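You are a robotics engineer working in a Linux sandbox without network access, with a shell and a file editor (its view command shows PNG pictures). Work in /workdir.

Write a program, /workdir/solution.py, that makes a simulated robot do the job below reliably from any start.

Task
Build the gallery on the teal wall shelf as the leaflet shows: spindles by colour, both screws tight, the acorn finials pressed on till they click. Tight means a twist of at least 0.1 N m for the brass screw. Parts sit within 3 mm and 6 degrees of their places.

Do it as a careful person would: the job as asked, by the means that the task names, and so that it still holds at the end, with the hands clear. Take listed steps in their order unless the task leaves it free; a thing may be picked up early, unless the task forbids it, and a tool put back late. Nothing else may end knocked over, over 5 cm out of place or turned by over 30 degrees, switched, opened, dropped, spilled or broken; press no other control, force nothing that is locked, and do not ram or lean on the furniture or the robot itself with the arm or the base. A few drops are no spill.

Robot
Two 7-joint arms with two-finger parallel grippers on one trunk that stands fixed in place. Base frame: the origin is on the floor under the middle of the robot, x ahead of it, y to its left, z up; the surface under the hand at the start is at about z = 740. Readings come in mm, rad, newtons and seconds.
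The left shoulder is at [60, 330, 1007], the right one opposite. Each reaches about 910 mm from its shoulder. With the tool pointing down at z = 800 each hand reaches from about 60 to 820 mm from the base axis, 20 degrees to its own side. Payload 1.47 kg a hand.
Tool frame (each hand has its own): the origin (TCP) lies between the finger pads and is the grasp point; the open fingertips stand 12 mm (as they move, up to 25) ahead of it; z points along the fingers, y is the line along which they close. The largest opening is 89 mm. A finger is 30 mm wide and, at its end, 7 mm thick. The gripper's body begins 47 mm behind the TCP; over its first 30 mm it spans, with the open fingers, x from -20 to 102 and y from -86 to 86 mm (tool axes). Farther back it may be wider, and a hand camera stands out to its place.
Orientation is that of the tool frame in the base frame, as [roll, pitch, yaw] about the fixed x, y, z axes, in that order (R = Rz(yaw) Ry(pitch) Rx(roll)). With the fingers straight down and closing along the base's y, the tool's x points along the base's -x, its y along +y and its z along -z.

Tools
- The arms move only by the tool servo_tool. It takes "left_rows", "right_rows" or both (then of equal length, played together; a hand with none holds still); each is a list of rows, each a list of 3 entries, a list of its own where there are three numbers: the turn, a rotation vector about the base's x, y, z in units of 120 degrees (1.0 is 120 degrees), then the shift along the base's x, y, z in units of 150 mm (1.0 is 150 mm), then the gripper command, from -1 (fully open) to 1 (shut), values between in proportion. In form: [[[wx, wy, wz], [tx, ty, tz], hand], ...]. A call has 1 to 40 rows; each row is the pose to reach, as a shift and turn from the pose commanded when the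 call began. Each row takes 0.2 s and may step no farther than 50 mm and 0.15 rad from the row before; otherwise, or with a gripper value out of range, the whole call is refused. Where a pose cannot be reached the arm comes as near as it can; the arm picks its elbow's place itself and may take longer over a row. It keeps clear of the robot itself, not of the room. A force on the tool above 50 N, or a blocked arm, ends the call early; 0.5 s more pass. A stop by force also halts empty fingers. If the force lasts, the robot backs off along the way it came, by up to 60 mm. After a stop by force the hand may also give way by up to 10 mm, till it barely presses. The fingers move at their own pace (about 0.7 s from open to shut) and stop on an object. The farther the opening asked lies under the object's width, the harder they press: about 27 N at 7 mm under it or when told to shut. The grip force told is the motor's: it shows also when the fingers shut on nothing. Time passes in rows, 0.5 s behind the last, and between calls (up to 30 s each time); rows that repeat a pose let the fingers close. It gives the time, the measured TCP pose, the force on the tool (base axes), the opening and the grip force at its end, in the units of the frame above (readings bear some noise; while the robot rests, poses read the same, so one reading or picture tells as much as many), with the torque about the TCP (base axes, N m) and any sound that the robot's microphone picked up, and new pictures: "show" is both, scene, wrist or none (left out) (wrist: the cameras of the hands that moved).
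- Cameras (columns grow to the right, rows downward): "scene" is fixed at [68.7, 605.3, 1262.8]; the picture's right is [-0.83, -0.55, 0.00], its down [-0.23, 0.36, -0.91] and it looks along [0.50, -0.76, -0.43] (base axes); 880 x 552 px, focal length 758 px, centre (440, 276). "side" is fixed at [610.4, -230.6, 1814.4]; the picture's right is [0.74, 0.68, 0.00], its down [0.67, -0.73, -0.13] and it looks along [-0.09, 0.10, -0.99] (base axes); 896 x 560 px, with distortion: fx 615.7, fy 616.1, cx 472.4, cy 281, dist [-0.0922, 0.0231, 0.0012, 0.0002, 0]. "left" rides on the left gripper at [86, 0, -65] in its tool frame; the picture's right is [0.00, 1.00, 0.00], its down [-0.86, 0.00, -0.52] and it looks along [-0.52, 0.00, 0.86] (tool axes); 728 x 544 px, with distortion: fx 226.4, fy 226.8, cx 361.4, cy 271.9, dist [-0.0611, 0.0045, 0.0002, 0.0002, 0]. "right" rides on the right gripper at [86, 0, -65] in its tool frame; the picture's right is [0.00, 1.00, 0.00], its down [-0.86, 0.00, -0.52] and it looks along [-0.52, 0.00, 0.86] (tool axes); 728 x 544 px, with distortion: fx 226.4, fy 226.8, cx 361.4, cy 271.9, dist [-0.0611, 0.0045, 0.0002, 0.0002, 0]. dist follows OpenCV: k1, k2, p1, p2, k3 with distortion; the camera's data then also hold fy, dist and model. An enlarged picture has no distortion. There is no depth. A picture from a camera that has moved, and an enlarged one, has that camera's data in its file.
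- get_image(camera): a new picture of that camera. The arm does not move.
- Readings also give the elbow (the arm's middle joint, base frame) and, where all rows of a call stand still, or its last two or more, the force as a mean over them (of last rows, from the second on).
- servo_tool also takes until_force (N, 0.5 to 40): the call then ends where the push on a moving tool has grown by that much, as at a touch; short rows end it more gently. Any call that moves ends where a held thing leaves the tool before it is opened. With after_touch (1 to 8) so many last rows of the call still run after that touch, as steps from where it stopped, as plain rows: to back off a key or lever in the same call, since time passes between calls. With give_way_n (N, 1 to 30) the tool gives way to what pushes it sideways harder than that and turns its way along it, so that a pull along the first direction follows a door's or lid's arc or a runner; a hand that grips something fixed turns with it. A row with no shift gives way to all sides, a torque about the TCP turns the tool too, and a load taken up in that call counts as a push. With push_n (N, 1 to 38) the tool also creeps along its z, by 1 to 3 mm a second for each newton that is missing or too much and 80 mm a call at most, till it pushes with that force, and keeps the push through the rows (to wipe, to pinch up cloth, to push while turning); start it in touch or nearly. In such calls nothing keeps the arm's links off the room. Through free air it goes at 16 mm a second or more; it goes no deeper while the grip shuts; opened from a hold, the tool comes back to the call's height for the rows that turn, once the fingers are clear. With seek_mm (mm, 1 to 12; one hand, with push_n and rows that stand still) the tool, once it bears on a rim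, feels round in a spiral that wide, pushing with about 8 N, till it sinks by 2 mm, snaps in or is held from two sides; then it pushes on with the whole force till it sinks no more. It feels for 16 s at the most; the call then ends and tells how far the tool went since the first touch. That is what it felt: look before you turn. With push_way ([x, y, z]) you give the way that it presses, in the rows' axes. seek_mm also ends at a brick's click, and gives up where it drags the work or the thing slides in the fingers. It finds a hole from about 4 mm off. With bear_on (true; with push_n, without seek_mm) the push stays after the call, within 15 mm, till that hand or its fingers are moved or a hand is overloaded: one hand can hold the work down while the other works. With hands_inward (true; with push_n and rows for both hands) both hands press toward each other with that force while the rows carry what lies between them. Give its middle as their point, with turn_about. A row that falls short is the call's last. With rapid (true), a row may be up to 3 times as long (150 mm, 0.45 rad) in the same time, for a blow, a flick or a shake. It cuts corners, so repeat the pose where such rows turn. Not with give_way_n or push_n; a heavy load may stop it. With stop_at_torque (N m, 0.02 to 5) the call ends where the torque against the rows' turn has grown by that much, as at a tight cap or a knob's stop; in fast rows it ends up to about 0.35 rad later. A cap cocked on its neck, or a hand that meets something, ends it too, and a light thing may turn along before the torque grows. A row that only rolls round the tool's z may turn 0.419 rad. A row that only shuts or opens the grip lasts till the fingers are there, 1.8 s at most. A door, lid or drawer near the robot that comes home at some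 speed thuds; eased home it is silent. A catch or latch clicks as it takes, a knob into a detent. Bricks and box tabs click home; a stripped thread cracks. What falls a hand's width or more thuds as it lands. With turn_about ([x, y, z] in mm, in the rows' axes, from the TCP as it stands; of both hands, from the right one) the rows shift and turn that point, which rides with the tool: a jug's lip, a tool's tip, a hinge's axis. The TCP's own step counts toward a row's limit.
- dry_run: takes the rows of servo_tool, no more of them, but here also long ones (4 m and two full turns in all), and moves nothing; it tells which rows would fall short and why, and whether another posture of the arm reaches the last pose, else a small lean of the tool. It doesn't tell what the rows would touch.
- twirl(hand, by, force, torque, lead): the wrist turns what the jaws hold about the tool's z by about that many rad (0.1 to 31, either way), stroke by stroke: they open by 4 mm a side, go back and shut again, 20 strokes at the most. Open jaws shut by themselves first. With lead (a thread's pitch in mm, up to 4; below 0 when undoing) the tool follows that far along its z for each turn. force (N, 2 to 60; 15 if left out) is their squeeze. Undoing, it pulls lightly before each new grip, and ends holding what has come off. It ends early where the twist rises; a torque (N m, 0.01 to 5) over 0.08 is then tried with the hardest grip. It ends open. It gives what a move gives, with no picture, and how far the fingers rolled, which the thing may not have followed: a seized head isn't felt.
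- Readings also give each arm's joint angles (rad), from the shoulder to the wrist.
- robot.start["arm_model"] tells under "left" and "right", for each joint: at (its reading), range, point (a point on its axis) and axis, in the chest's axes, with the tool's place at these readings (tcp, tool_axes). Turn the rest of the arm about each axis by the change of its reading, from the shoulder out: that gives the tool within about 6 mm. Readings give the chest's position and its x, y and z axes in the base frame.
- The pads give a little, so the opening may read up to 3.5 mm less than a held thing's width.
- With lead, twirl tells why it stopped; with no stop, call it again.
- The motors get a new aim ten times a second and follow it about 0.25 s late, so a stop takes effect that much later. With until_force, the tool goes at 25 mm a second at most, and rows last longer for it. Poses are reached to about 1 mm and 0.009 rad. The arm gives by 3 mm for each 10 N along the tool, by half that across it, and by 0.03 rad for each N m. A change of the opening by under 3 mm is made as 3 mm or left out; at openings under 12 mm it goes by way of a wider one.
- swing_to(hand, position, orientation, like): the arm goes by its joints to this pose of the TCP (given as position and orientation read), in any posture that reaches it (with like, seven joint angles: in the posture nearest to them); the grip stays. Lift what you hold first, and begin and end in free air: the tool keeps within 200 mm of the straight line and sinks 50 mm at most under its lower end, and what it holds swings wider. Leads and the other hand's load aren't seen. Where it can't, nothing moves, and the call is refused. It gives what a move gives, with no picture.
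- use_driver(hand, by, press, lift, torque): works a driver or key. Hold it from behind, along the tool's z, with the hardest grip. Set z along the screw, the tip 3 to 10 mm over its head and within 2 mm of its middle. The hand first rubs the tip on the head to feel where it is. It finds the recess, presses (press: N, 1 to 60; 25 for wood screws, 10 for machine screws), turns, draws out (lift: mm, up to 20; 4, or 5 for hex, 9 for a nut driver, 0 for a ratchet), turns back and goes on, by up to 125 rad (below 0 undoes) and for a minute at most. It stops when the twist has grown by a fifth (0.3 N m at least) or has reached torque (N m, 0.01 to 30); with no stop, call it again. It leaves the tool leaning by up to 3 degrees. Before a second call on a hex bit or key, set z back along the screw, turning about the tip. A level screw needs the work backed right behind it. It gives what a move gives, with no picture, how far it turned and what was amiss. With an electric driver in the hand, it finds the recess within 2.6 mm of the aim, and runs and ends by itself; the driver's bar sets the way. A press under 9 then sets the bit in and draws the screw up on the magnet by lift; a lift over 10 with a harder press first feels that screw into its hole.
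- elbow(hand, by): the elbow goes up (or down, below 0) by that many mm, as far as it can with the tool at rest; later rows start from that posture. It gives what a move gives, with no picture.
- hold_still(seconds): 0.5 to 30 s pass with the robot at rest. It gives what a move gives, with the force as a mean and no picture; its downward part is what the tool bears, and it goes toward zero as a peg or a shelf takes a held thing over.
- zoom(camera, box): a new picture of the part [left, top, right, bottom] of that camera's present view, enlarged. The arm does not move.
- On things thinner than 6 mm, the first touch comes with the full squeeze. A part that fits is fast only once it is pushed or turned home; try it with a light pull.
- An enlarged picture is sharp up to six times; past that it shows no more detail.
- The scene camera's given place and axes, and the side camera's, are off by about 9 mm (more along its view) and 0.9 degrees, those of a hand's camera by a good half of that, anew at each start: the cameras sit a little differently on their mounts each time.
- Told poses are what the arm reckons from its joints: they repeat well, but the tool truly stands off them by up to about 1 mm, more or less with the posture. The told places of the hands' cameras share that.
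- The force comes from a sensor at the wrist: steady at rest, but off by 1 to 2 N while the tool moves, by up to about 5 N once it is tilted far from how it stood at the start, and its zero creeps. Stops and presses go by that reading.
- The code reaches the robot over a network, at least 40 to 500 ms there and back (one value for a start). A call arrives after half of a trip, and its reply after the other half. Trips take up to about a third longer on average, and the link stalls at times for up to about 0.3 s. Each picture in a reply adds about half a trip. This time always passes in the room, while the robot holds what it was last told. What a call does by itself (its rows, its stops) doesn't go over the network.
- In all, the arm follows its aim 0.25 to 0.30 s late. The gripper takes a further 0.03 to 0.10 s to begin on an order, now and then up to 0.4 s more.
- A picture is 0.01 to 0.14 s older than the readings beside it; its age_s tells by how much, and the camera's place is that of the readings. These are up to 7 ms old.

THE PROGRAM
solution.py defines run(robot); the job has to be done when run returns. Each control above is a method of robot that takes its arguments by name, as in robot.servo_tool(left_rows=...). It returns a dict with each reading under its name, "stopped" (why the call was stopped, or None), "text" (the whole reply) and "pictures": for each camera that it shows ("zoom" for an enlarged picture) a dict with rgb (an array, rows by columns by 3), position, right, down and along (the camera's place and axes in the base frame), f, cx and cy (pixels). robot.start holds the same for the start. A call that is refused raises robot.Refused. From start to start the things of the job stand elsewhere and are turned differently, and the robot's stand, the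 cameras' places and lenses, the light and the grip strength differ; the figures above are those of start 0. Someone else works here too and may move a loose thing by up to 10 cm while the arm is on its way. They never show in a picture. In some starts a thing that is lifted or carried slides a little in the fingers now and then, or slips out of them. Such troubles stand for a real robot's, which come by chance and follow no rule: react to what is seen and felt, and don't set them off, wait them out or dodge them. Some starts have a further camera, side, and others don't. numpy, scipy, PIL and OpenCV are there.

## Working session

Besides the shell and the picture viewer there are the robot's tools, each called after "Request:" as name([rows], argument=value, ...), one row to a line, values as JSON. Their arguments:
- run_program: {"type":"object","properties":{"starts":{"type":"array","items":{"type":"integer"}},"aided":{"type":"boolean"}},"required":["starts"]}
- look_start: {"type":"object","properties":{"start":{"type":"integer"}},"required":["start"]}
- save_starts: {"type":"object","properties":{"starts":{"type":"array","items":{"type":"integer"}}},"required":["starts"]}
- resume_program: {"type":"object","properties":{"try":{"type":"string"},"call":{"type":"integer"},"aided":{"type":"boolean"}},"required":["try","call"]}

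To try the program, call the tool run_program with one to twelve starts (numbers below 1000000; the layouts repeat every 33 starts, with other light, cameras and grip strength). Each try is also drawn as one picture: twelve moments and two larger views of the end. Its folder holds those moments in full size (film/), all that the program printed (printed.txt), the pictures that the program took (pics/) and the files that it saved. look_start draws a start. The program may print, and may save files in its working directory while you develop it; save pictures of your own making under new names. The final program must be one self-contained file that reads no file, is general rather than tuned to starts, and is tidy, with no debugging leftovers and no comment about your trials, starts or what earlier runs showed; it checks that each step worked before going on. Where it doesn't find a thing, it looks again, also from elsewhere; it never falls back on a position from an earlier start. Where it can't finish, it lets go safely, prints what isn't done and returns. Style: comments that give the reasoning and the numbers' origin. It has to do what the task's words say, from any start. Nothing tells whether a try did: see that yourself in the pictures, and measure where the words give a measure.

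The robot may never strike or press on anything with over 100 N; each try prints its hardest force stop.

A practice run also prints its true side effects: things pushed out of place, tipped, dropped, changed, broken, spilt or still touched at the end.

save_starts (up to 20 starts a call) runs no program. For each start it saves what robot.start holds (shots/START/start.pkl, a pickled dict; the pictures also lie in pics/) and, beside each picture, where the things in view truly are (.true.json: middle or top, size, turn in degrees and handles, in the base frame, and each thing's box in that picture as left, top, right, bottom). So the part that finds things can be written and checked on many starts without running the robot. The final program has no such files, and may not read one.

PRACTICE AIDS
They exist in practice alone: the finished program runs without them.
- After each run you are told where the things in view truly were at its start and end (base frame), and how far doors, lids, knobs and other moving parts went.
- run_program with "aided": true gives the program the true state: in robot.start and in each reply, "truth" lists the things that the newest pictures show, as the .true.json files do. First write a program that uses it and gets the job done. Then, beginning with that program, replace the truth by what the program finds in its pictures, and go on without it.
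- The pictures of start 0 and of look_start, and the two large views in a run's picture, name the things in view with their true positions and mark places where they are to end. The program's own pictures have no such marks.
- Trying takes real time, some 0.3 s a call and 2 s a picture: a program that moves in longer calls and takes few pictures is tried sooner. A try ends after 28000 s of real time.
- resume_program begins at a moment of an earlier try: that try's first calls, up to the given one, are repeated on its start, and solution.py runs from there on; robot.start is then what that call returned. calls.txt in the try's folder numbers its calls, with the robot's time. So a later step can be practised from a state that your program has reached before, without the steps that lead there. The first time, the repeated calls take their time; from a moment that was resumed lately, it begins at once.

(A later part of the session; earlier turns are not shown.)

```bash
cd /workdir; cat src/i_screws.py; cat dev/t_os.py
```

```text
# ---------------------------------------------------------------------------------------------
# The screws: run down by the fingers, tightened with the screwdriver
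# ---------------------------------------------------------------------------------------------
# On the 11 mm head the fingers slip at 0.1 to 0.13 N m, too near the twist asked for. The driver
# cannot be gripped from behind as it lies, nor reached so over the far screws. It is held across
# its handle instead and swung like a spanner, for the last part of a turn.

HEAD = SCREW_LENGTH - SHANK
DRIVER_TWIST = 0.15  # N m; the 0.1 that is asked for, and 0.05 for the noise of two readings
HOVER = 40.0  # with the driver's tip this far over a head, the camera sees the two apart
BLADES = 12 * DEG  # the driver rests on one of its handle's flats, with the blades at this angle to the vertical
PLAY = 3 * DEG  # from being in line with the slots, the blades turn this far before they bear


def over_screw(arm, head):
    """The fingers pointing down at the head, tilted only as far as reach demands, the last joint mid-range."""
    for tilt in np.arange(0, 8.1, 0.5) * DEG:
        axes = tool_axes(azimuth(head - arm.shoulder), tilt)
        q, _ = arm.posture(frame(axes, head - (finger_tip(19) + 8) * axes[:, 2]))
        if q is not None and q[3] > STRETCHED + 0.15:
            q = np.r_[q[:6], 0]
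            return arm.forward(q)[0] @ frame(origin=8 * UP), q
    raise Trouble("a screw is out of reach")


def run_down(bench, seats, _):
    """Twirls a screw down with the fingertips until they slip on its head."""
    seat = seats[0]
    arm, solids = bench.arm_for(seat.rim), bench.world.solids()
    pose, q = over_screw(arm, seat.rim)
    arm.set_grip(23)
    arm.go_over(shifted(pose, 20 * UP), q, solids, insist=True)
    # The head has to be on the tool's axis, and the pads begin 1.3 mm above the fingertips, which must
    # therefore skim the rail. A picture gives the one, a touch the other.
    view = arm.look_at(seat.rim, 35)
    pose = shifted(pose, bench.measure_seat(view, Seat(FINIALS, frame(origin=seat.rim), HEAD))[:3, 3] - seat.rim)
    arm.move(shifted(pose, 5 * UP))
    if not arm.line(shifted(pose, -5 * UP), 2, until_force=2.5) or arm.pose[2, 3] > pose[2, 3] + 3:
        raise Trouble("the fingertips did not find the rail")
    log('touch', arm.pose[:3, 3] - pose[:3, 3], yt(pose))
    pose[2, 3] = arm.pose[2, 3]

    def roll(to, start_height, end_height):
        angles = np.linspace(azimuth((inverse(pose) @ arm.aimed)[:, 0]), to, 14)
        heights = np.linspace(start_height, end_height, 14)
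        arm.servo([shifted(pose @ frame(rz(angle)), height * UP) for angle, height in zip(angles, heights)])

    # Six turns of the 1 mm thread take ten strokes of 4 rad, in each of which the head sinks by 0.64 mm, and more
    # if the fingers slip. On the seated head they slide round, with a twist that stands out from the noise.
    skim, width, stalls = 0.9, HOLDS[SCREW][0].width, 0
    for stroke in range(16):
        roll(-2.0, 0.9, skim)
        arm.set_grip(0)
        if arm.opening < width - 2:  # the fingers have ridden up on the head; opened there, they would drag the gallery
            arm.line(shifted(arm.aimed, 10 * UP))
            arm.set_grip(23)
            arm.move(shifted(pose @ frame(rz(-2.0)), UP))
            skim = 0
            continue
        if arm.opening < width + 2:
            roll(2.0, skim, skim / 3)
        loaded = arm.value("ft_torque")[2]
        arm.set_grip(23)
        log('stroke', yaws_of(arm, seat))
        stalls += stroke >= 9 and loaded - arm.value("ft_torque")[2] > 0.035
        if stalls == 2:
            break
    arm.rise(25)
    down = Seat(SCREWS, shifted(seat.pose, (seat.entry - SHANK) * UP), SHANK)
    down.thing = seat.thing
    found = bench.look_into(down, arm)
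    if found is None:
        bench.vacate(seat, None)
    if not down.has(found):
        raise Trouble("a screw does not run down")
    seat.pose, seat.entry, seat.thing.pose = down.pose, down.entry, down.pose


def look_past_driver(errand, radius):
    """Two pictures of the driver's tip and of the thing under it, first to one side and then to the other."""
    arm, start, views = errand.arm, errand.arm.aimed, []
    for aside, back in ((1, 0), (-1, 8)):
        arm.reach(shifted(start, aside * (radius + 10) * start[:3, 1] - back * unit(start[:3, 2] * (1, 1, 0))))
        views.append(arm.look_at(apply(arm.pose @ errand.held, -10 * UP), 40))
    return views


def measure_driver(views, held):
    """The driver's pose in the tool frame. It pivots between the pads, so its tip is looked for.

    The camera sees the shank nearly end on. Its edges are those that stay while the ground behind changes.
    """
    grip, eye = apply(held, np.mean(HOLDS[DRIVER][0].zone) * UP), apply(inverse(views[0].tool), views[0].eye)
    shifts = np.stack(np.meshgrid(np.arange(-14, 14.1, 0.25), np.arange(-4, 4.1, 0.25)), -1).reshape(-1, 1, 2)
    tips = held[:3, 3] + shifts @ np.array([np.cross(EY, held[:3, 2]), EY])
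    axes = unit(grip - tips)
    across = unit(np.cross(axes, tips - eye))

    def along(low, high):
        return tips + np.linspace(low, high, 14)[:, None] * axes

    def edge(points, way):
        a, b = (np.array([sample(view.lab, view.project(apply(view.tool, points + side * way))) for view in views])
                for side in (0.55, -0.55))
        return np.minimum(np.linalg.norm(a - b, axis=-1).min(0) / 12, 1).mean(1)

    def flanks(shank):
        return (edge(shank + 2.9 * across, across) + edge(shank - 2.9 * across, across)) / 2

    # The blade that points at the camera stands out from the middle of the end; the two at the sides mark the tip.
    end = edge(tips + np.array([-2.4, -2, -1.6, -1.2, 1.2, 1.6, 2, 2.4])[:, None] * across, np.cross(across, axes))
    # The handle's collar ends more sharply than the tip does, but nothing else is so red.
    band = np.hstack([along(-40, 22) + side * across for side in (-2.5, 2.5)])
    red = np.min([sample(view.tone, view.project(apply(view.tool, band)))[..., 0] for view in views], 0).max(1) > 0.5
    scores = flanks(along(4, 35)) - flanks(along(-25, -5)) + end - red - np.abs(shifts[:, 0]) @ (0.015, 0.07)
    tip = tips[scores.argmax(), 0]
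    log('driver', '%.2f %.2f' % (scores.max(), scores[np.linalg.norm(tips[:, 0] - tip, axis=1) > 2.5].max()), tip, shifts[scores.argmax(), 0])
    return frame(turn(np.cross(held[:3, 2], unit(grip - tip))) @ held[:3, :3], tip)


def find_cross(views, seat, others):
    """The middle of the top of a screw's head, and the azimuth of its cross."""
    spread = 1, 1, 0.1, 0.005, 0.005, 0.01
    poses = [fit(SCREW, shifted(seat.pose, way), views, spread, 1.2, others=others, pivot=seat.rim)
             for way in (0 * UP, *circle(1.5, 6), *circle(3, 10), *circle(4.5, 14))]
    share, pose = max(((agreement(SCREW, pose, views, others, 0.17)[0], pose) for pose in poses), key=rating)
    log('head', share, pose[:3, 3] - seat.pose[:3, 3])
    if share < 0.6:
        raise Trouble("a screw's head is not down on the rail")
    top = apply(pose, SCREW_LENGTH * UP)
    # The slots' floors are as bright as the head's flat top, so anything brighter is a glint. Within 2.2 mm of the
    # middle all edges run along the cross, and four times their angle is the same for each of its arms.
    steps, total = np.arange(-2.25, 2.3, 0.125), 0
    grid = steps[None, :, None] * EX + steps[:, None, None] * EY
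    for view in views:
        face = np.median(sample(view.lab, view.project(top + circle(4, 48))[None])[..., 0])
        by_y, by_x = np.gradient(np.minimum(sample(view.lab, view.project(top + grid))[..., 0], face))
        slopes = (by_x + 1j * by_y)[np.linalg.norm(grid, axis=-1) < 2.2]
        total += np.average(np.exp(4j * np.angle(slopes)), weights=np.abs(slopes) ** 2 + 1e-9)
    return top, np.angle(total) / 4


def plan_swing(arm, held, top, flanks, solids):
    """The easiest swing that takes the blades through one of the azimuths `flanks`.

    Gives the driver's azimuth at its start, its size, and the arm's posture to start from.
    """
    best = np.inf, None
    sizes = (18, 22, 0), (12, 18, 1), (8, 14, 2.5), (25, 12, 3)  # degrees before and beyond the flank, and a price
    for (before, beyond, price), flank in itertools.product(sizes, flanks):
        start, size = flank + before * DEG, (before + beyond) * DEG
        poses = [frame(rz(angle), top) @ inverse(held) for angle in np.linspace(start, start - size, 5)]
        postures, tried = arm.postures(poses[0]), []
        costs = price + arm.strain(postures) + 0.1 * np.linalg.norm(postures - arm.joints, axis=1)
        for cost, q in sorted(zip(costs, postures), key=rating):
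            if cost < best[0] and all(np.abs(q - other).max() > 0.3 for other in tried):
                tried.append(q)
                path = [q]
                for a, b in zip(poses, poses[1:]):
                    path.append(None if path[-1] is None else arm.follow(a, b, path[-1]))
                if (all(q is not None and q[3] > STRETCHED + 0.2 and arm.link_room(q, solids) > 0 for q in path)
                        and arm.follow(poses[0], shifted(poses[0], HOVER * UP), q) is not None):
                    cost += np.ptp(arm.strain(path)) + 0.5 * np.linalg.norm(np.diff(path, axis=0), axis=1).sum()
                    best = min(best, (cost, (start, size, q)), key=rating)
    if best[1] is None:
        raise Trouble("the arm has no room to swing the screwdriver")
    log('swing', '%.1f %.0f %.0f' % (best[0], best[1][0] / DEG, best[1][1] / DEG), best[1][2])
    return best[1]


def tighten(bench, errand, seat):
    """Turns a finger-tight screw on with the driver, which the errand's hand holds, until it feels the twist."""
    arm, solids = errand.arm, bench.world.solids()
    rail = next(thing for thing in bench.world.things if thing.kind is RAILS)

    def with_tip_at(point, angle):
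        return frame(rz(angle), point) @ inverse(errand.held)

    def look_from_start(top, flanks):
        angle, size, q = plan_swing(arm, errand.held, top, flanks, solids)
        arm.go_over(with_tip_at(top + HOVER * UP, angle), q, solids, insist=True)
        views = look_past_driver(errand, 5)
        errand.held = measure_driver(views, errand.held)
        top, cross = find_cross(views, seat, rail.solids)
        log('CROSS', cross / DEG, yaws_of(arm, seat))
        return angle, size, top, cross

    def felt():
        """The twist and the upward push on the tool, at rest, since in motion they read far off."""
        arm.call("hold_still", seconds=1.5)
        log('twist', arm.value('ft_torque'), arm.value('wrist_force'))
        return np.array([arm.value("ft_torque")[2], arm.value("wrist_force")[2]])

    def swing(start, first, last, **options):
        tip, angles = (start @ errand.held)[:3, 3], np.linspace(first, last, int(abs(last - first) / 0.05) + 2)
        arm.servo([turned(start, angle * UP, tip) for angle in angles[1:]], **options)
        log('swung', '%.0f' % (last / DEG), arm.reply['stopped'])
        return felt()

    def dry_swing(size):
        """The sensor's zero drifts by up to 0.1 N m and 1 N over a swing; gives it as a function of the angle."""
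        start = arm.aimed
        last, first = swing(start, 0, -size), swing(start, -size, 0)
        return lambda angle: first + (first - last) * angle / size

    def turn_screw(size, zero):
        """Turns the screw by up to that angle and eases off; gives the twist that it took and the angle eased to."""
        start, angle = arm.aimed, 0
        for _ in range(3):  # a jolt of the tip can end the swing as the twist does
            loaded = swing(start, angle, -size, stop_at_torque=0.5)
            angle = -np.linalg.norm(turn_between(start, arm.aimed))
            twist = rest = (loaded - zero(angle))[0]
            if size + angle < 3 * DEG or twist > 2 * DRIVER_TWIST:
                break
        # A tip that still bore on the slots would lift the gallery, whose posts stand loose in the shelf.
        for _ in range(4):
            if abs(rest) < 0.04:
                break
            eased = angle + np.sign(rest) * (1.5 + 12 * abs(rest)) * DEG  # 0.3 N m are gone after five degrees
            angle, rest = eased, (swing(start, angle, eased) - zero(eased))[0]
            log('rest', rest)
        return twist, angle

    def draw_out(unloaded):
        """Lifts the tip 3 mm clear of the head and rocks it there, so that a gallery that has come along drops back.

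        Tells whether the tip was free after the first rocking; the wider ones may undo the screw.
        """
        arm.line(shifted(arm.pose, 6 * UP), 0.5)
        start = arm.aimed
        tip = (start @ errand.held)[:3, 3]
        for tries, rock in enumerate(np.array([5, 8, 11, 14]) * DEG):
            arm.servo([turned(start, rock * np.sin(i * np.pi / 4) * UP, tip) for i in range(1, 17)])
            twist, push = felt() - unloaded
            log('drawn out', twist, push)
            if abs(twist) < 0.07 and push > -0.6:  # only a twisted tip sticks, and one end of the gallery weighs 0.8 N
                break
        arm.rise(HOVER - 9)
        return tries == 0

    # A swing that turns nothing may have missed the slots: the handle can have rolled to another flat.
    top, guesses = seat.rim + HEAD * UP, itertools.cycle(BLADES + np.array([0, 0, 30, -30, 0, 15, -15]) * DEG)
    blades, before = None, None
    for _ in range(10):
        _, _, top, cross = look_from_start(top, np.arange(12) * 30 * DEG)
        if before is None or np.cos(4 * (cross - before)) > np.cos(4 * 5 * DEG):
            blades = next(guesses)
        angle, size, top, before = look_from_start(top, cross - blades - PLAY + np.arange(4) * np.pi / 2)
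        arm.move(with_tip_at(top + HOVER / 2 * UP, angle), 10)
        zero = dry_swing(size)
        arm.move(with_tip_at(top + 4 * UP, angle), 6)
        arm.line(with_tip_at(top - 12 * UP, angle), 2, until_force=4)
        log('tip at', (arm.pose @ errand.held)[:3, 3] - top)
        miss = (arm.pose @ errand.held)[2, 3] - top[2] + HEAD / 2  # the recess takes the tip halfway into the head
        if abs(miss) > HEAD / 2 + 0.7:  # neither on the head nor on the rail: the handle has slid in the fingers
            correct_depth(errand, miss)
        arm.line(shifted(arm.aimed, -4 * UP))  # the arm's give makes this 6 N, which keeps the tip in the recess
        twist, eased = turn_screw(size, zero)
        log('TWIST', twist, yaws_of(arm, seat))
        if draw_out(zero(eased)) and twist > DRIVER_TWIST:
            seat.fast = True
            return
    raise Trouble("the screwdriver does not get a screw tight")
from cpw import *
w,arms,steps=bench_at('030_start84',586)
arm=arms[0];print(arm.shoulder,arm.mount.offset,steps[4][1].rim)
for dx in np.arange(-4,6.1,1):
    head=steps[4][1].rim+(dx,0,0)
    pose,q=over_screw(arm,head)
    qs=[arm.posture(shifted(pose,h*UP),q,pull=2)[0] for h in (0,20,25)]
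    print(dx,'tilt %.1f'%(angle_between(pose[:3,2],-UP)/DEG),'q',q,[None if x is None else round(x[3]-STRETCHED,2) for x in qs])
```

```bash
cd /workdir; cat src/d_arm.py; grep -n "STRETCHED" -r src
```

```text
# ---------------------------------------------------------------------------------------------
# The arms
# ---------------------------------------------------------------------------------------------

# The links with all joints at 0 and the joints' ranges, from robot.start["arm_model"].
UPPER_ARM, FOREARM, WRIST = np.array([[52.5, 0, 293.0], [-77.5, 0, 342.5], [-76.0, 0, 246.8]])
JOINT_LOW = np.array([-3.054, -2.024, -3.054, -0.052, -3.054, -1.658, -3.054])
JOINT_HIGH = np.array([3.054, 2.059, 3.054, 3.159, 3.054, 3.106, 3.054])
STRETCHED = np.arctan2(52.5, 293.0) + np.arctan2(77.5, 342.5)  # the elbow joint with the arm straight
FULL_OPENING = 88.8
TRUNK = box((-200, 130), (-270, 270), (0, 1100))
LEVER = 400.0  # a shift by this much weighs like a turn by one radian


class Mount:
    """One hand's calibration: its camera's error, the arm's against the other arm, and the colour gains."""

    def __init__(self, gains):
        self.correction, self.offset, self.gains = np.eye(4), np.zeros(3), gains


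_hand_points = {}


def hand_points(opening):
    """Points all over the hand (tool frame), and the gap that each is to keep from other things.

    The finger plates must work right down on a surface, so they are modelled closely, round corners
    and all; the rest is known less well and keeps more room.
    """
    key = round(opening)
    if key not in _hand_points:
        plates, links = finger_solids(opening)
        fine = plates.skin(4.1)
        corner = np.array([FINGER_HALF_WIDTH, finger_tip(opening)]) - FINGER_CORNER
        beyond = np.stack([np.abs(fine[:, 0]), fine[:, 2]], 1) - corner
        sharp = (beyond > 0).all(1)
        fine[sharp, 0] -= 0.3 * FINGER_CORNER * np.sign(fine[sharp, 0])
        fine[sharp, 2] -= 0.3 * FINGER_CORNER
        groups = [(fine, 0.0), (links.skin(8), 2.0), (HAND_BODY.skin(14), 5.0)]
        _hand_points[key] = (np.concatenate([g for g, _ in groups]),
                             np.concatenate([np.full(len(g), gap) for g, gap in groups]))
    return _hand_points[key]


def hand_room(pose, opening, solids):
    """How much room the hand has at this pose, beyond the gaps it should keep."""
    points, gaps = hand_points(opening)
    near = solids.near(apply(pose, (20, 0, -90)), 190)
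    return float((near.distance(apply(pose, points)) - gaps).min())


class Arm:
    """One arm: its kinematics, its moves and its camera. Poses are in the frame common to both arms."""

    def __init__(self, robot, name):
        self.robot, self.name = robot, name
        self.side = 1 if name == "left" else -1
        self.shoulder = np.array(robot.start["arm_model"][name]["point"][0]) + robot.start["chest position"]
        self.lens = robot.start["pictures"][name]
        self.mount = Mount(white_balance(self.lens["rgb"]))
        self.reading = self.reply = robot.start
        self.aim = self.told_pose  # the pose last commanded, from which servo rows count
        self.grip = FULL_OPENING  # the opening last commanded
        self.load = np.zeros((0, 3))  # points of what the hand holds, in the tool frame
        self.camera = inverse(self.told_pose) @ camera_pose(self.lens)
        self.clicks = 0  # how many have been heard during this arm's moves
        self.tried, self.snags = [], []  # the tool's poses in the errand under way, and in those that went wrong

    # ----- readings

    def value(self, what):
        return np.array(self.reading[f"{self.name}_{what}"], float)

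    @property
    def told_pose(self):
        return frame(Rotation.from_euler("xyz", self.value("orientation")).as_matrix(), self.value("position"))

    @property
    def pose(self):
        return shifted(self.told_pose, self.mount.offset)

    @property
    def joints(self):
        return self.value("joint angles")

    @property
    def opening(self):
        return float(self.value("gripper_width"))

    # ----- kinematics

    def forward(self, q):
        """The tool's pose at these joint angles, and the places of elbow and wrist."""
        s = -self.side
        upper = rz(s * q[0]) @ ry(q[1]) @ rz(s * q[2])
        fore = upper @ ry(q[3])
        last = fore @ rz(s * q[4]) @ ry(q[5])
        elbow = self.shoulder + self.mount.offset + upper @ UPPER_ARM
        wrist = elbow + fore @ FOREARM
        return frame(last @ rz(s * q[6] + np.pi), wrist + last @ WRIST), elbow, wrist

    def jacobian(self, q):
        """The tool's pose, and for each joint (columns) the tool's shift in levers and its turn."""
        pose, elbow, wrist = self.forward(q)
        links = itertools.accumulate((ry(a) if i % 2 else rz(-self.side * a) for i, a in enumerate(q)), np.matmul)
        axes = np.array([link[:, 1] if i % 2 else -self.side * link[:, 2] for i, link in enumerate(links)])
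        points = np.repeat([self.shoulder + self.mount.offset, elbow, wrist, pose[:3, 3]], (3, 1, 2, 1), 0)
        return pose, np.vstack([np.cross(axes, pose[:3, 3] - points).T / LEVER, axes.T])

    def postures(self, pose):
        """Joint angles that reach the pose, in closed form for each of many angles of the last joint."""
        s = -self.side
        q7 = np.linspace(JOINT_LOW[6], JOINT_HIGH[6], 120)
        last = pose[:3, :3] @ rz(-np.pi - s * q7)
        reach = pose[:3, 3] - last @ WRIST - self.shoulder - self.mount.offset
        a, b = np.linalg.norm(UPPER_ARM), np.linalg.norm(FOREARM)
        bend = ((reach ** 2).sum(1) - a * a - b * b) / (2 * a * b)
        q4 = np.arccos(np.clip(bend, -1, 1)) + STRETCHED
        seen = ry(-q4) @ UPPER_ARM + FOREARM  # shoulder to wrist, in the forearm's frame
        # The forearm lies square to joint 6, at a known angle to the line from shoulder to wrist.
        hinge = last[:, :, 1]
        flat = reach - hinge * (reach * hinge).sum(1, keepdims=True)
        cos = seen[:, 2] / np.linalg.norm(flat, axis=1)
        ok = (np.abs(bend) < 1) & (np.abs(cos) < 1)
        q4, q7, last, reach, seen, hinge, flat, cos = (v[ok] for v in (q4, q7, last, reach, seen, hinge, flat, cos))
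        found = []
        for swivel in (1, -1):
            z = unit(flat) * cos[:, None] + swivel * np.cross(hinge, unit(flat)) * np.sqrt(1 - cos ** 2)[:, None]
            x = (reach - seen[:, 2:] * z) / seen[:, :1]
            fore = np.stack([x, np.cross(z, x), z], -1)
            upper, wrist = fore @ ry(-q4), fore.transpose(0, 2, 1) @ last
            q5, q6 = np.arctan2(-wrist[:, 0, 1], wrist[:, 1, 1]), np.arctan2(-wrist[:, 2, 0], wrist[:, 2, 2])
            for lean in (1, -1):
                q1 = np.arctan2(lean * upper[:, 1, 2], lean * upper[:, 0, 2])
                q2 = lean * np.arccos(np.clip(upper[:, 2, 2], -1, 1))
                q3 = np.arctan2(lean * upper[:, 2, 1], -lean * upper[:, 2, 0])
                found.append(np.stack([s * q1, q2, s * q3, q4, s * q5, q6, q7], 1))
        found = np.concatenate(found)
        return found[((found > JOINT_LOW + 0.06) & (found < JOINT_HIGH - 0.06)).all(1)]

    @staticmethod
    def strain(q):
        """How awkward postures are: elbow swung out or low, arm stretched or folded, joints near their ends."""
        q = np.atleast_2d(q)
        ends = np.maximum(0.35 - np.minimum(q - JOINT_LOW, JOINT_HIGH - q), 0).sum(1)
        return (0.6 * np.abs(q[:, 2]) + 0.25 * np.abs(q[:, 4]) + 0.5 * np.maximum(np.abs(q[:, 0]) - 1.0, 0) + 6 * ends
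                + 4 * np.maximum(STRETCHED + 0.5 - q[:, 3], 0) + 0.5 * np.maximum(1.9 - q[:, 3], 0)
                + 3 * np.maximum(-0.5 - q[:, 5], 0))

    def posture(self, pose, near=None, pull=0.15):
        """The easiest posture for the pose and its cost; `pull` is the price of a radian away from `near`."""
        q = self.postures(pose)
        if not len(q):
            return None, np.inf
        cost = self.strain(q)
        if near is not None:
            cost = cost + pull * np.linalg.norm(q - near, axis=1)
        return q[cost.argmin()], float(cost.min())

    def link_room(self, q, solids):
        """The room about the forearm (55 mm in radius) and the wrist (85); none if the hand's camera is in the way."""
        pose, elbow, wrist = self.forward(q)
        share = np.linspace(0, 1, 9)[:, None]
        forearm = elbow + share * (wrist - elbow)
        points = np.vstack([forearm, wrist + share[::2] * (apply(pose, (0, 0, -230)) - wrist)])
        room = float(min(solids.distance(points).min() - 55, solids.distance(wrist[None])[0] - 85))
        return room if np.linalg.norm(forearm - apply(pose, (94, 0, -79)), axis=1).min() > 75 else min(room, 0)

    # ----- moves

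    def call(self, control, **arguments):
        try:
            self.reply = getattr(self.robot, control)(**arguments)
        except self.robot.Refused as refusal:
            raise Refusal(f"{control} was refused: {refusal}") from None
        self.reading = {**self.reading, **self.reply}
        self.clicks += any(sound in str(self.reply.get("heard")) for sound in ("snap", "click"))
        if len(self.load) and self.opening < 3:  # no part is that thin
            self.load, self.aim = np.zeros((0, 3)), self.told_pose
            raise Trouble(f"a part has slipped out of the {self.name} hand")
        return self.reply

    def servo(self, poses, **options):
        """Leads the tool through the poses, one a row; tells whether something ended the call early."""
        rows = []
        for pose in poses:
            told = shifted(pose, -self.mount.offset)
            rows.append([(turn_between(self.aim, told) / (120 * DEG)).tolist(),
                         ((told[:3, 3] - self.aim[:3, 3]) / 150).tolist(), 1 - 2 * self.grip / FULL_OPENING])
        stopped = self.call("servo_tool", **{f"{self.name}_rows": rows}, **options)["stopped"]
        self.aim = self.told_pose if stopped or "push_n" in options else told
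        return bool(stopped)

    @property
    def aimed(self):
        return shifted(self.aim, self.mount.offset)

    def line(self, goal, step=35.0, **options):
        """A straight move with `step` mm a row; tells whether it was ended early."""
        start = self.aimed
        count = np.ceil(max(np.linalg.norm(goal[:3, 3] - start[:3, 3]) / step,
                            np.linalg.norm(turn_between(start, goal)) / 0.13, 1))
        count = int(min(count, 40))
        return self.servo([blend(start, goal, (i + 1) / count) for i in range(count)], **options)

    def reach(self, goal, step=35.0):
        """A straight move as far as the arm gets; tells whether it arrived."""
        for _ in range(2):
            if self.line(goal, step):
                break
            if np.linalg.norm(self.pose[:3, 3] - goal[:3, 3]) + 100 * np.linalg.norm(turn_between(self.pose, goal)) < 4:
                return True
            self.aim = self.told_pose
        return False

    def move(self, goal, step=35.0):
        """A straight move that has to arrive."""
        if not self.reach(goal, step):
            raise Trouble(f"the {self.name} hand did not arrive: {self.reply['stopped'] or 'out of reach'}")

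    def rise(self, height, step=15.0):
        self.move(shifted(self.aimed, height * UP), step)

    def press(self, force):
        """Bears down with that force for three seconds, and eases off; the arm gives too much to press by distance."""
        for rows, push in ((15, force), (10, 4)):
            self.servo([self.aimed] * rows, push_n=push, push_way=[0, 0, -1])

        self.grip = float(np.clip(opening, 0, FULL_OPENING))
        self.servo([self.aimed])

    def swing(self, q, splits=3):
        """A move by the joints. The robot turns down some long ones, which then go in halves."""
        told = shifted(self.forward(q)[0], -self.mount.offset)
        try:
            self.call("swing_to", hand=self.name, position=told[:3, 3].tolist(), like=q.tolist(),
                      orientation=Rotation.from_matrix(told[:3, :3]).as_euler("xyz").tolist())
        except Refusal:
            if not splits:
                raise
            self.swing((self.joints + q) / 2, splits - 1)
            return self.swing(q, splits - 1)
        self.aim = self.told_pose if self.reply["stopped"] else told
        if self.reply["stopped"]:
            raise Trouble(f"the {self.name} arm was stopped: {self.reply['stopped']}")

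    def go_over(self, pose, q, solids, **options):
        """Travels to a pose that lies a little above the one for which posture q was planned."""
        q = self.posture(pose, q, pull=2)[0]
        if q is None:
            raise Trouble(f"the {self.name} hand cannot get there")
        self.travel(pose, q, solids, **options)

    def room(self, pose, solids):
        """The room of the hand and of its load at this pose."""
        opening, solids = self.opening if len(self.load) else self.grip, solids + TRUNK
        return min(hand_room(pose, opening, solids), float(solids.distance(apply(pose, self.load)).min(initial=1e4)))

    def line_is_clear(self, start, goal, solids, margin):
        """Whether a straight move keeps the margin, or at least the room that its tighter end has."""
        count = int(max(np.linalg.norm(goal[:3, 3] - start[:3, 3]) / 12,
                        np.linalg.norm(turn_between(start, goal)) / 0.1)) + 2
        rooms = [self.room(blend(start, goal, share), solids) for share in np.linspace(0, 1, count)]
        return min(rooms) >= min(margin, rooms[0] - 0.5, rooms[-1] - 0.5)

    def trace(self, start, goal, q):
        """The postures along a straight move from posture q, or None if the arm cannot make it.

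        The robot leads the tool with the least motion of the joints, and so does this.
        """
        count = int(max(np.linalg.norm(goal[:3, 3] - start[:3, 3]) / 30,
                        np.linalg.norm(turn_between(start, goal)) / 0.15)) + 2
        path = [q]
        for share in np.linspace(0, 1, count)[1:]:
            target = blend(start, goal, share)
            for _ in range(8):
                pose, jacobian = self.jacobian(q)
                error = np.r_[(target[:3, 3] - pose[:3, 3]) / LEVER, turn_between(pose, target)]
                if np.linalg.norm(error) < 0.002:
                    break
                q = q + jacobian.T @ np.linalg.solve(jacobian @ jacobian.T + 3e-4 * np.eye(6), error)
                q = np.clip(q, JOINT_LOW + 0.04, JOINT_HIGH - 0.04)
            else:
                return None
            if np.abs(q - path[-1]).max() > 0.7:  # too near a singular posture
                return None
            path.append(q)
        return path

    def follow(self, start, goal, q):
        path = self.trace(start, goal, q)
        return None if path is None else path[-1]

    def raised(self, pose, q, level):
        """The pose lifted to that level or as near as a straight move gets, drawn in as far as reach demands."""
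        inward = unit((self.shoulder - pose[:3, 3]) * (1, 1, 0))
        for lift, draw in itertools.product(np.arange(level - pose[2, 3], 0, -30), (0, 20, 45, 80)):
            high = shifted(pose, lift * UP + draw * inward)
            q_high = self.follow(pose, high, q)
            if q_high is not None and (q_high[3] > min(STRETCHED + 0.25, q[3]) or draw == 80):
                return high, q_high
        return pose, q

    def swings(self, q_start, q_end):
        """Postures along a joint move, so close that swing_to's own limits leave each leg as it is."""
        path = np.array([self.forward(q)[0][:3, 3] for q in np.linspace(q_start, q_end, 9)])
        bulge = np.linalg.norm(path - np.linspace(path[0], path[-1], 9), axis=1).max()
        if bulge < 120 and path[:, 2].min() > min(path[0, 2], path[-1, 2]) - 30:
            return [q_end]
        middle = (q_start + q_end) / 2
        return self.swings(q_start, middle) + self.swings(middle, q_end)

    def detours(self, q_start, q_end):
        """Easy postures high over the way between two others, the least roundabout first."""
        a, b = (self.forward(q)[0][:3, 3] for q in (q_start, q_end))
        found = []
        for share, yaw in itertools.product((0, 0.5, 1), np.arange(8) * 45 * DEG):
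            place = np.r_[(0.7 * (a + share * (b - a)) + 0.3 * (self.shoulder + 350 * EX))[:2], 1020]
            found.append(self.posture(frame(tool_axes(yaw), place), (q_start + q_end) / 2, pull=0.5)[0])
        return sorted((q for q in found if q is not None),
                      key=lambda q: np.linalg.norm(q - q_start) + np.linalg.norm(q - q_end))

    def travel(self, goal, q_goal, solids, margin=14.0, insist=False):
        """Goes to a pose in free air by the lowest way: up, across in a line or by the joints, and down.

        A line may end in another posture than the one given, if that is about as easy and as clear, and none insists.
        """
        def line_serves(a, b, q, q_wanted):
            path = self.trace(a, b, q)
            if path is None or np.abs(np.diff(path, axis=0)).max() > 0.4:
                return False
            easy = (not insist and self.strain(path[-1])[0] < self.strain(q_wanted)[0] + 0.5
                    and self.link_room(path[-1], solids) > min(self.link_room(q_wanted, solids) - 10, 50))
            return ((easy or np.abs(path[-1] - q_wanted).max() < 0.25)
                    and all(self.link_room(q, solids) > 0 for q in path[1:])
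                    and self.line_is_clear(a, b, solids, margin))

        def swing_serves(a, b):
            return all(self.room(self.forward(q)[0], solids) > margin and self.link_room(q, solids) > 0
                       for q in np.linspace(a, b, int(np.abs(b - a).max() / 0.05) + 3))

        def ways():
            """Each way's high start and high end, and the postures to swing through between them."""
            ends = []
            for level in min(start[2, 3], goal[2, 3]) + np.array([0, 25, 50, 80, 110, 150, 200, 260]):
                (up, q_up), (over, q_over) = self.raised(start, q_start, level), self.raised(goal, q_goal, level)
                if (min(self.room(up, solids), self.room(over, solids)) >= margin
                        and self.line_is_clear(start, up, solids, 4) and self.line_is_clear(over, goal, solids, 4)):
                    ends.append((up, q_up, over, q_over))
                    if line_serves(up, over, q_up, q_over):
                        yield up, over, []
                    if swing_serves(q_up, q_over):
                        yield up, over, self.swings(q_up, q_over)
            for up, q_up, over, q_over in ends[::-2]:
                for via in self.detours(q_up, q_over):
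                    if swing_serves(q_up, via) and swing_serves(via, q_over):
                        yield up, over, self.swings(q_up, via) + self.swings(via, q_over)
            raise Trouble(f"no free way for the {self.name} hand")

        start, q_start = self.aimed, self.joints
        if np.linalg.norm(goal[:3, 3] - start[:3, 3]) < 200 and line_serves(start, goal, q_start, q_goal):
            return self.move(goal)
        up, over, postures = next(ways())
        if up is not start:
            self.move(up)
        for q in postures:
            self.swing(q)
        if not postures:
            self.move(over)
        if over is not goal:
            self.move(goal)

    # ----- the camera

    def eye_pose(self, pose):
        return pose @ self.camera @ self.mount.correction

    def look(self, points):
        """An enlarged picture that takes in these points, as far as the camera's field allows.

        The camera's place is reckoned from the tool's, which is read once the arm has settled. The
        place told with the picture has an offset of its own, which would not turn with the hand.
        """
        self.call("hold_still", seconds=0.5)
        local = apply(inverse(self.eye_pose(self.pose)), points)
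        flat = np.clip(local[:, :2] / np.maximum(local[:, 2:], 1), -1.8, 1.8)
        square = (flat ** 2).sum(1, keepdims=True)
        k1, k2 = self.lens["dist"][:2] if self.lens.get("dist") is not None else (0, 0)
        pixels = flat * (1 + k1 * square + k2 * square ** 2) * self.lens["f"] + (self.lens["cx"], self.lens["cy"])
        size = np.array(self.lens["rgb"].shape[1::-1], float)
        low, high = np.clip(pixels.min(0), 0, size), np.clip(pixels.max(0), 0, size)
        half = size / 2 * np.clip(1.1 * ((high - low) / size).max(), 1 / 6, 1)  # six times is the last sharp step
        middle = np.clip((low + high) / 2, half, size - half)
        reply = self.call("zoom", camera=self.name, box=np.r_[middle - half, middle + half].tolist())
        return View(reply["pictures"]["zoom"], self)

    def look_at(self, centre, radius):
        return self.look(centre + radius * np.vstack([self.eye_pose(self.pose)[:3, :2].T * s for s in (1, -1)]))

    def lookout(self, eye, target, solids, yaws=np.arange(24) * 15 * DEG, near=None):
        """The easiest pose, and posture, that has the camera at `eye` and the target clear of the fingers."""
        options = []
        for yaw, off_axis in itertools.product(yaws, (12 * DEG, 0.0, 24 * DEG)):
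            # The fingers come into the picture 10 degrees below its middle, so the target goes above that.
            along = unit(target - eye)
            right = unit(np.cross(along, -(rz(yaw) @ EX)) * -1)
            camera = frame(np.stack([right, np.cross(along, right), along], 1) @ turn(-off_axis * EX), eye)
            pose = camera @ inverse(self.camera @ self.mount.correction)
            q, cost = self.posture(pose, self.joints if near is None else near, pull=0.35)
            if q is not None:
                options.append((cost + 2 * abs(off_axis - 12 * DEG), pose, q))
        for _, pose, q in sorted(options, key=rating):
            if self.room(pose, solids) > 15 and self.link_room(q, solids) > 0:
                return pose, q
        return None, None

    def look_from_above(self, target, height, solids, **options):
        """Brings the camera over the target, or as nearly so as the arm can."""
        inward = unit((self.shoulder - target) * (1, 1, 0))
        for lean, rise in itertools.product((0, 0.15, 0.3, 0.5), (1, 1.3)):
            pose, q = self.lookout(target + rise * height * (UP + lean * inward), target, solids, **options)
            if pose is not None:
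                return self.travel(pose, q, solids)
        raise Trouble(f"the {self.name} camera cannot get over that place")

    def park(self, solids):
        """Out to its own side, clear of the other arm and of the work."""
        pose = frame(tool_axes(self.side * 60 * DEG), self.shoulder + (230, self.side * 290, 20))
        if np.linalg.norm(self.pose[:3, 3] - pose[:3, 3]) > 30:
            self.travel(pose, self.posture(pose)[0], solids)
src/i_screws.py:22:        if q is not None and q[3] > STRETCHED + 0.15:
src/i_screws.py:163:                if (all(q is not None and q[3] > STRETCHED + 0.2 and arm.link_room(q, solids) > 0 for q in path)
src/e_calib.py:39:        if q is not None and q[3] > STRETCHED + 0.3 and arm.link_room(q, solids) > 0:
src/d_arm.py:11:STRETCHED = np.arctan2(52.5, 293.0) + np.arctan2(77.5, 342.5)  # the elbow joint with the arm straight
src/d_arm.py:121:        q4 = np.arccos(np.clip(bend, -1, 1)) + STRETCHED
src/d_arm.py:150:                + 4 * np.maximum(STRETCHED + 0.5 - q[:, 3], 0) + 0.5 * np.maximum(1.9 - q[:, 3], 0)
src/d_arm.py:304:            if q_high is not None and (q_high[3] > min(STRETCHED + 0.25, q[3]) or draw == 80):
```

```bash
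cd /workdir; cat src/j_run.py; grep -n "over_screw" -r src; cd dev; python3 t_os.py
```

```text
# ---------------------------------------------------------------------------------------------
# The job
# ---------------------------------------------------------------------------------------------

PATIENCE = 10  # rounds without progress before a chore is given up


def fetch(bench, seats, setbacks):
    """Brings one part to one of these seats."""
    try:
        with bench.holding(seats, setbacks) as errand:
            bench.insert(errand)
    except NoGrip:
        standing = [thing for thing in bench.world.loose(FERRULES) if abs(thing.pose[2, 2]) > 0.95]
        if seats[0].kind is not FERRULES or not standing:
            raise
        tow(bench, standing[len(setbacks) % len(standing)], seats, setbacks)


def tow(bench, ferrule, seats, setbacks):
    """Slides a ferrule out from behind the backboard, with the screwdriver's tip in its bore."""
    slide, solids = plan_tow(bench.arms, ferrule, seats, bench.world), bench.world.solids(ferrule)
    hook = Seat(DRIVERS, frame(origin=ferrule.middle - 3 * UP), FERRULE_HEIGHT / 2 + 3, 80)  # over the backboard
    log('TOW', ferrule.middle, slide)
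    with bench.holding([hook], setbacks) as errand:
        arm = errand.arm
        arm.go_over(shifted(tool_for(hook.pose, DRIVER, errand.held, errand.place), hook.hover), errand.q_place, solids)
        views = look_past_driver(errand, 11)
        errand.held = measure_driver(views, errand.held)
        guesses = [(0, shifted(ferrule.pose, way)) for way in (0 * UP, *circle(4, 6))]
        spread = 2, 2, 0.2, 0.005, 0.005, 0.01
        share, pose = max((best_fit(FERRULE, guesses, view, spread, solids, tolerance=0.45, reach=2.5)
                           for view in views), key=rating)
        log('ferrule', share, pose[:3, 3] - ferrule.pose[:3, 3])
        if share < 0.6:
            raise Trouble("the ferrule is not under the screwdriver")
        goal = tool_for(shifted(hook.pose, pose[:3, 3] - ferrule.pose[:3, 3]), DRIVER, errand.held, arm.aimed)
        arm.move(shifted(goal, hook.hover))
        arm.move(shifted(goal, (hook.entry + 3) * UP), 6)
        if feel_in(arm, shifted(goal, 3 * UP), 2.5, range(0, 60, 12)) > SEATED:
            raise Trouble("the screwdriver's tip does not go into the ferrule")
        start = arm.pose
        arm.line(shifted(start, slide), 6, until_force=6)
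        ferrule.pose = shifted(pose, (arm.pose[:3, 3] - start[:3, 3]) * (1, 1, 0))
        log('towed', arm.pose[:3, 3] - start[:3, 3], arm.reply['stopped'])
        arm.rise(15, 3)
    bench.look_about(ferrule.middle, 200)


def review(bench, seats, _):
    """Looks along the spindles once more before the rail shuts them in."""
    arm = bench.face(seats[len(seats) // 2])
    for seat in seats:
        bench.confirm(seat, arm)
        seat.checked = True


def use_driver(bench, seats, setbacks):
    with bench.holding([Seat(DRIVERS, frame(origin=seats[0].rim + UP), HEAD, HOVER - HEAD)], setbacks) as errand:
        for seat in seats:
            tighten(bench, errand, seat)
    bench.inspect(errand)


def return_driver(bench, seats, setbacks):
    """Takes the screwdriver up only to put it back, after it has slipped out or rolled away."""
    with bench.holding(seats, setbacks) as errand:
        pass
    bench.inspect(errand)


def press_home(bench, seats, _):
    """Presses on the tip of a finial that slid in the fingers before it clicked."""
    seat, solids = seats[0], bench.world.solids()
    tip = apply(seat.pose, FINIAL.high * UP)
    arm = bench.arm_for(tip)
    pose, q = over_screw(arm, tip)
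    arm.set_grip(35)
    arm.go_over(shifted(pose, 20 * UP), q, solids)
    seen = bench.measure_seat(arm.look_at(seat.rim, 45), seat, seat.thing.solids.grown(0.5))
    pose, clicks = shifted(pose, seen[:3, 3] - seat.pose[:3, 3]), arm.clicks
    arm.set_grip(0)
    arm.move(shifted(pose, 10 * UP))
    if arm.line(shifted(pose, -3 * UP), 2, until_force=4):
        arm.press(FINIAL_PRESS + 4)
    log('pressed', arm.pose[:3, 3] - pose[:3, 3], arm.value('wrist_force'), arm.reply.get('heard'))
    seat.fast = arm.clicks > clicks
    arm.rise(20)
    arm.set_grip(35)
    if not seat.fast:
        bench.confirm(seat, arm)
        raise Trouble("a finial does not click")


def chores(bench):
    """What is still to do, in its order: the words for it, the function that does it, and the seats concerned."""
    if not bench.steps:
        return [("find the shelf and the parts", lambda bench, _, setbacks: bench.get_ready(setbacks), [None])]
    posts, ferrules, spindles, rail, screws, finials = bench.steps
    home, drivers = bench.homes.get(DRIVERS), bench.world.loose(DRIVERS)
    astray = home is not None and all(furthest_move(DRIVER, home, driver.pose) > 35 for driver in drivers)

    def empty(seats):
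        return [seat for seat in seats if seat.thing is None]

    return [chore for chore in (
        ("put in the posts", fetch, empty(posts)),
        ("put in the ferrules", fetch, empty(ferrules)),
        ("put in the spindles", fetch, empty(spindles)),
        ("check the spindles", review, [seat for seat in spindles if not seat.checked]),
        ("put on the rail", fetch, empty(rail)),
        ("put in the screws", fetch, empty(screws)),
        ("run the screws down", run_down, [seat for seat in screws if seat.entry != SHANK]),
        ("tighten the screws with the screwdriver", use_driver, [seat for seat in screws if not seat.fast]),
        ("put the screwdriver back", return_driver, [Seat(DRIVERS, home)] if astray else []),
        ("put on the finials", fetch, empty(finials)),
        ("press the finials till they click", press_home, [seat for seat in finials if not seat.fast])) if chore[2]]


def build(bench):
    """Does the first open chore over and over. A setback can reopen an earlier one, which then comes first."""
    setbacks, rounds, least, given_up = [], 0, None, []
    while to_do := [chore for chore in chores(bench) if chore[1] not in given_up]:
        left = bool(not bench.steps), sum(len(seats) for _, _, seats in to_do)
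        if least is None or left < least:
            setbacks, rounds, least = [], 0, left
        for arm in bench.arms:
            arm.snags, arm.tried = (arm.snags + arm.tried if setbacks else []), []
        _, do, seats = to_do[0]
        if rounds >= PATIENCE:
            if do not in (use_driver, return_driver):  # finger-tight is about the twist asked for
                return
            given_up, least = given_up + [do], None
            continue
        rounds += 1
        checkpoint(bench)
        try:
            if bench.shelf_in_doubt:
                bench.shelf_in_doubt = False
                bench.follow_shelf()
            do(bench, seats, setbacks)
        except (Trouble, ValueError) as trouble:  # a fit to a picture that shows nothing can fail by its numbers
            log('TROUBLE', trouble, last_error(trouble))
            print(f"Setback: {trouble}")
            setbacks.append(bench.focus)
            rounds += isinstance(trouble, NoGrip)  # a search of the whole table counts double
            for arm in bench.arms:
                arm.aim = arm.told_pose


def run(robot):
    bench = Bench(robot)
    try:
        build(bench)
    finally:
        checkpoint(bench)
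        for arm in bench.arms:
            with contextlib.suppress(Trouble):
                arm.park(bench.world.solids() if bench.steps else unknown_ground())
        left = [words for words, _, _ in chores(bench)]
        print("Not done: " + "; ".join(left) + "." if left else "The gallery is built.")
src/i_screws.py:17:def over_screw(arm, head):
src/i_screws.py:32:    pose, q = over_screw(arm, seat.rim)
src/j_run.py:79:    pose, q = over_screw(arm, tip)
[  59.8  330.  1007. ] [ 0.43 -1.09 -0.73] [708.24   6.04 854.79]
-4.0 tilt 2.0 q [ 0.49  1.12 -0.1   0.55  0.09  1.44  0.  ] [np.float64(0.2), None, None]
-3.0 tilt 2.5 q [ 0.5   1.09 -0.1   0.61  0.09  1.41  0.  ] [np.float64(0.24), np.float64(0.09), None]
-2.0 tilt 2.5 q [ 0.49  1.1  -0.1   0.58  0.09  1.42  0.  ] [np.float64(0.22), None, None]
-1.0 tilt 3.0 q [ 0.49  1.08 -0.09  0.63  0.08  1.39  0.  ] [np.float64(0.26), np.float64(0.13), np.float64(0.07)]
0.0 tilt 3.0 q [ 0.49  1.09 -0.1   0.6   0.09  1.4   0.  ] [np.float64(0.23), np.float64(0.08), None]
1.0 tilt 3.0 q [ 0.49  1.11 -0.1   0.57  0.09  1.41  0.  ] [np.float64(0.21), None, None]
2.0 tilt 3.5 q [ 0.49  1.08 -0.09  0.63  0.09  1.38  0.  ] [np.float64(0.25), np.float64(0.12), np.float64(0.05)]
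3.0 tilt 3.5 q [ 0.49  1.09 -0.1   0.6   0.09  1.39  0.  ] [np.float64(0.23), np.float64(0.07), None]
4.0 tilt 3.5 q [ 0.49  1.11 -0.1   0.57  0.09  1.4   0.  ] [np.float64(0.2), None, None]
5.0 tilt 4.0 q [ 0.49  1.08 -0.09  0.62  0.09  1.37  0.  ] [np.float64(0.25), np.float64(0.11), None]
6.0 tilt 4.0 q [ 0.49  1.1  -0.1   0.6   0.09  1.38  0.  ] [np.float64(0.22), np.float64(0.05), None]
```

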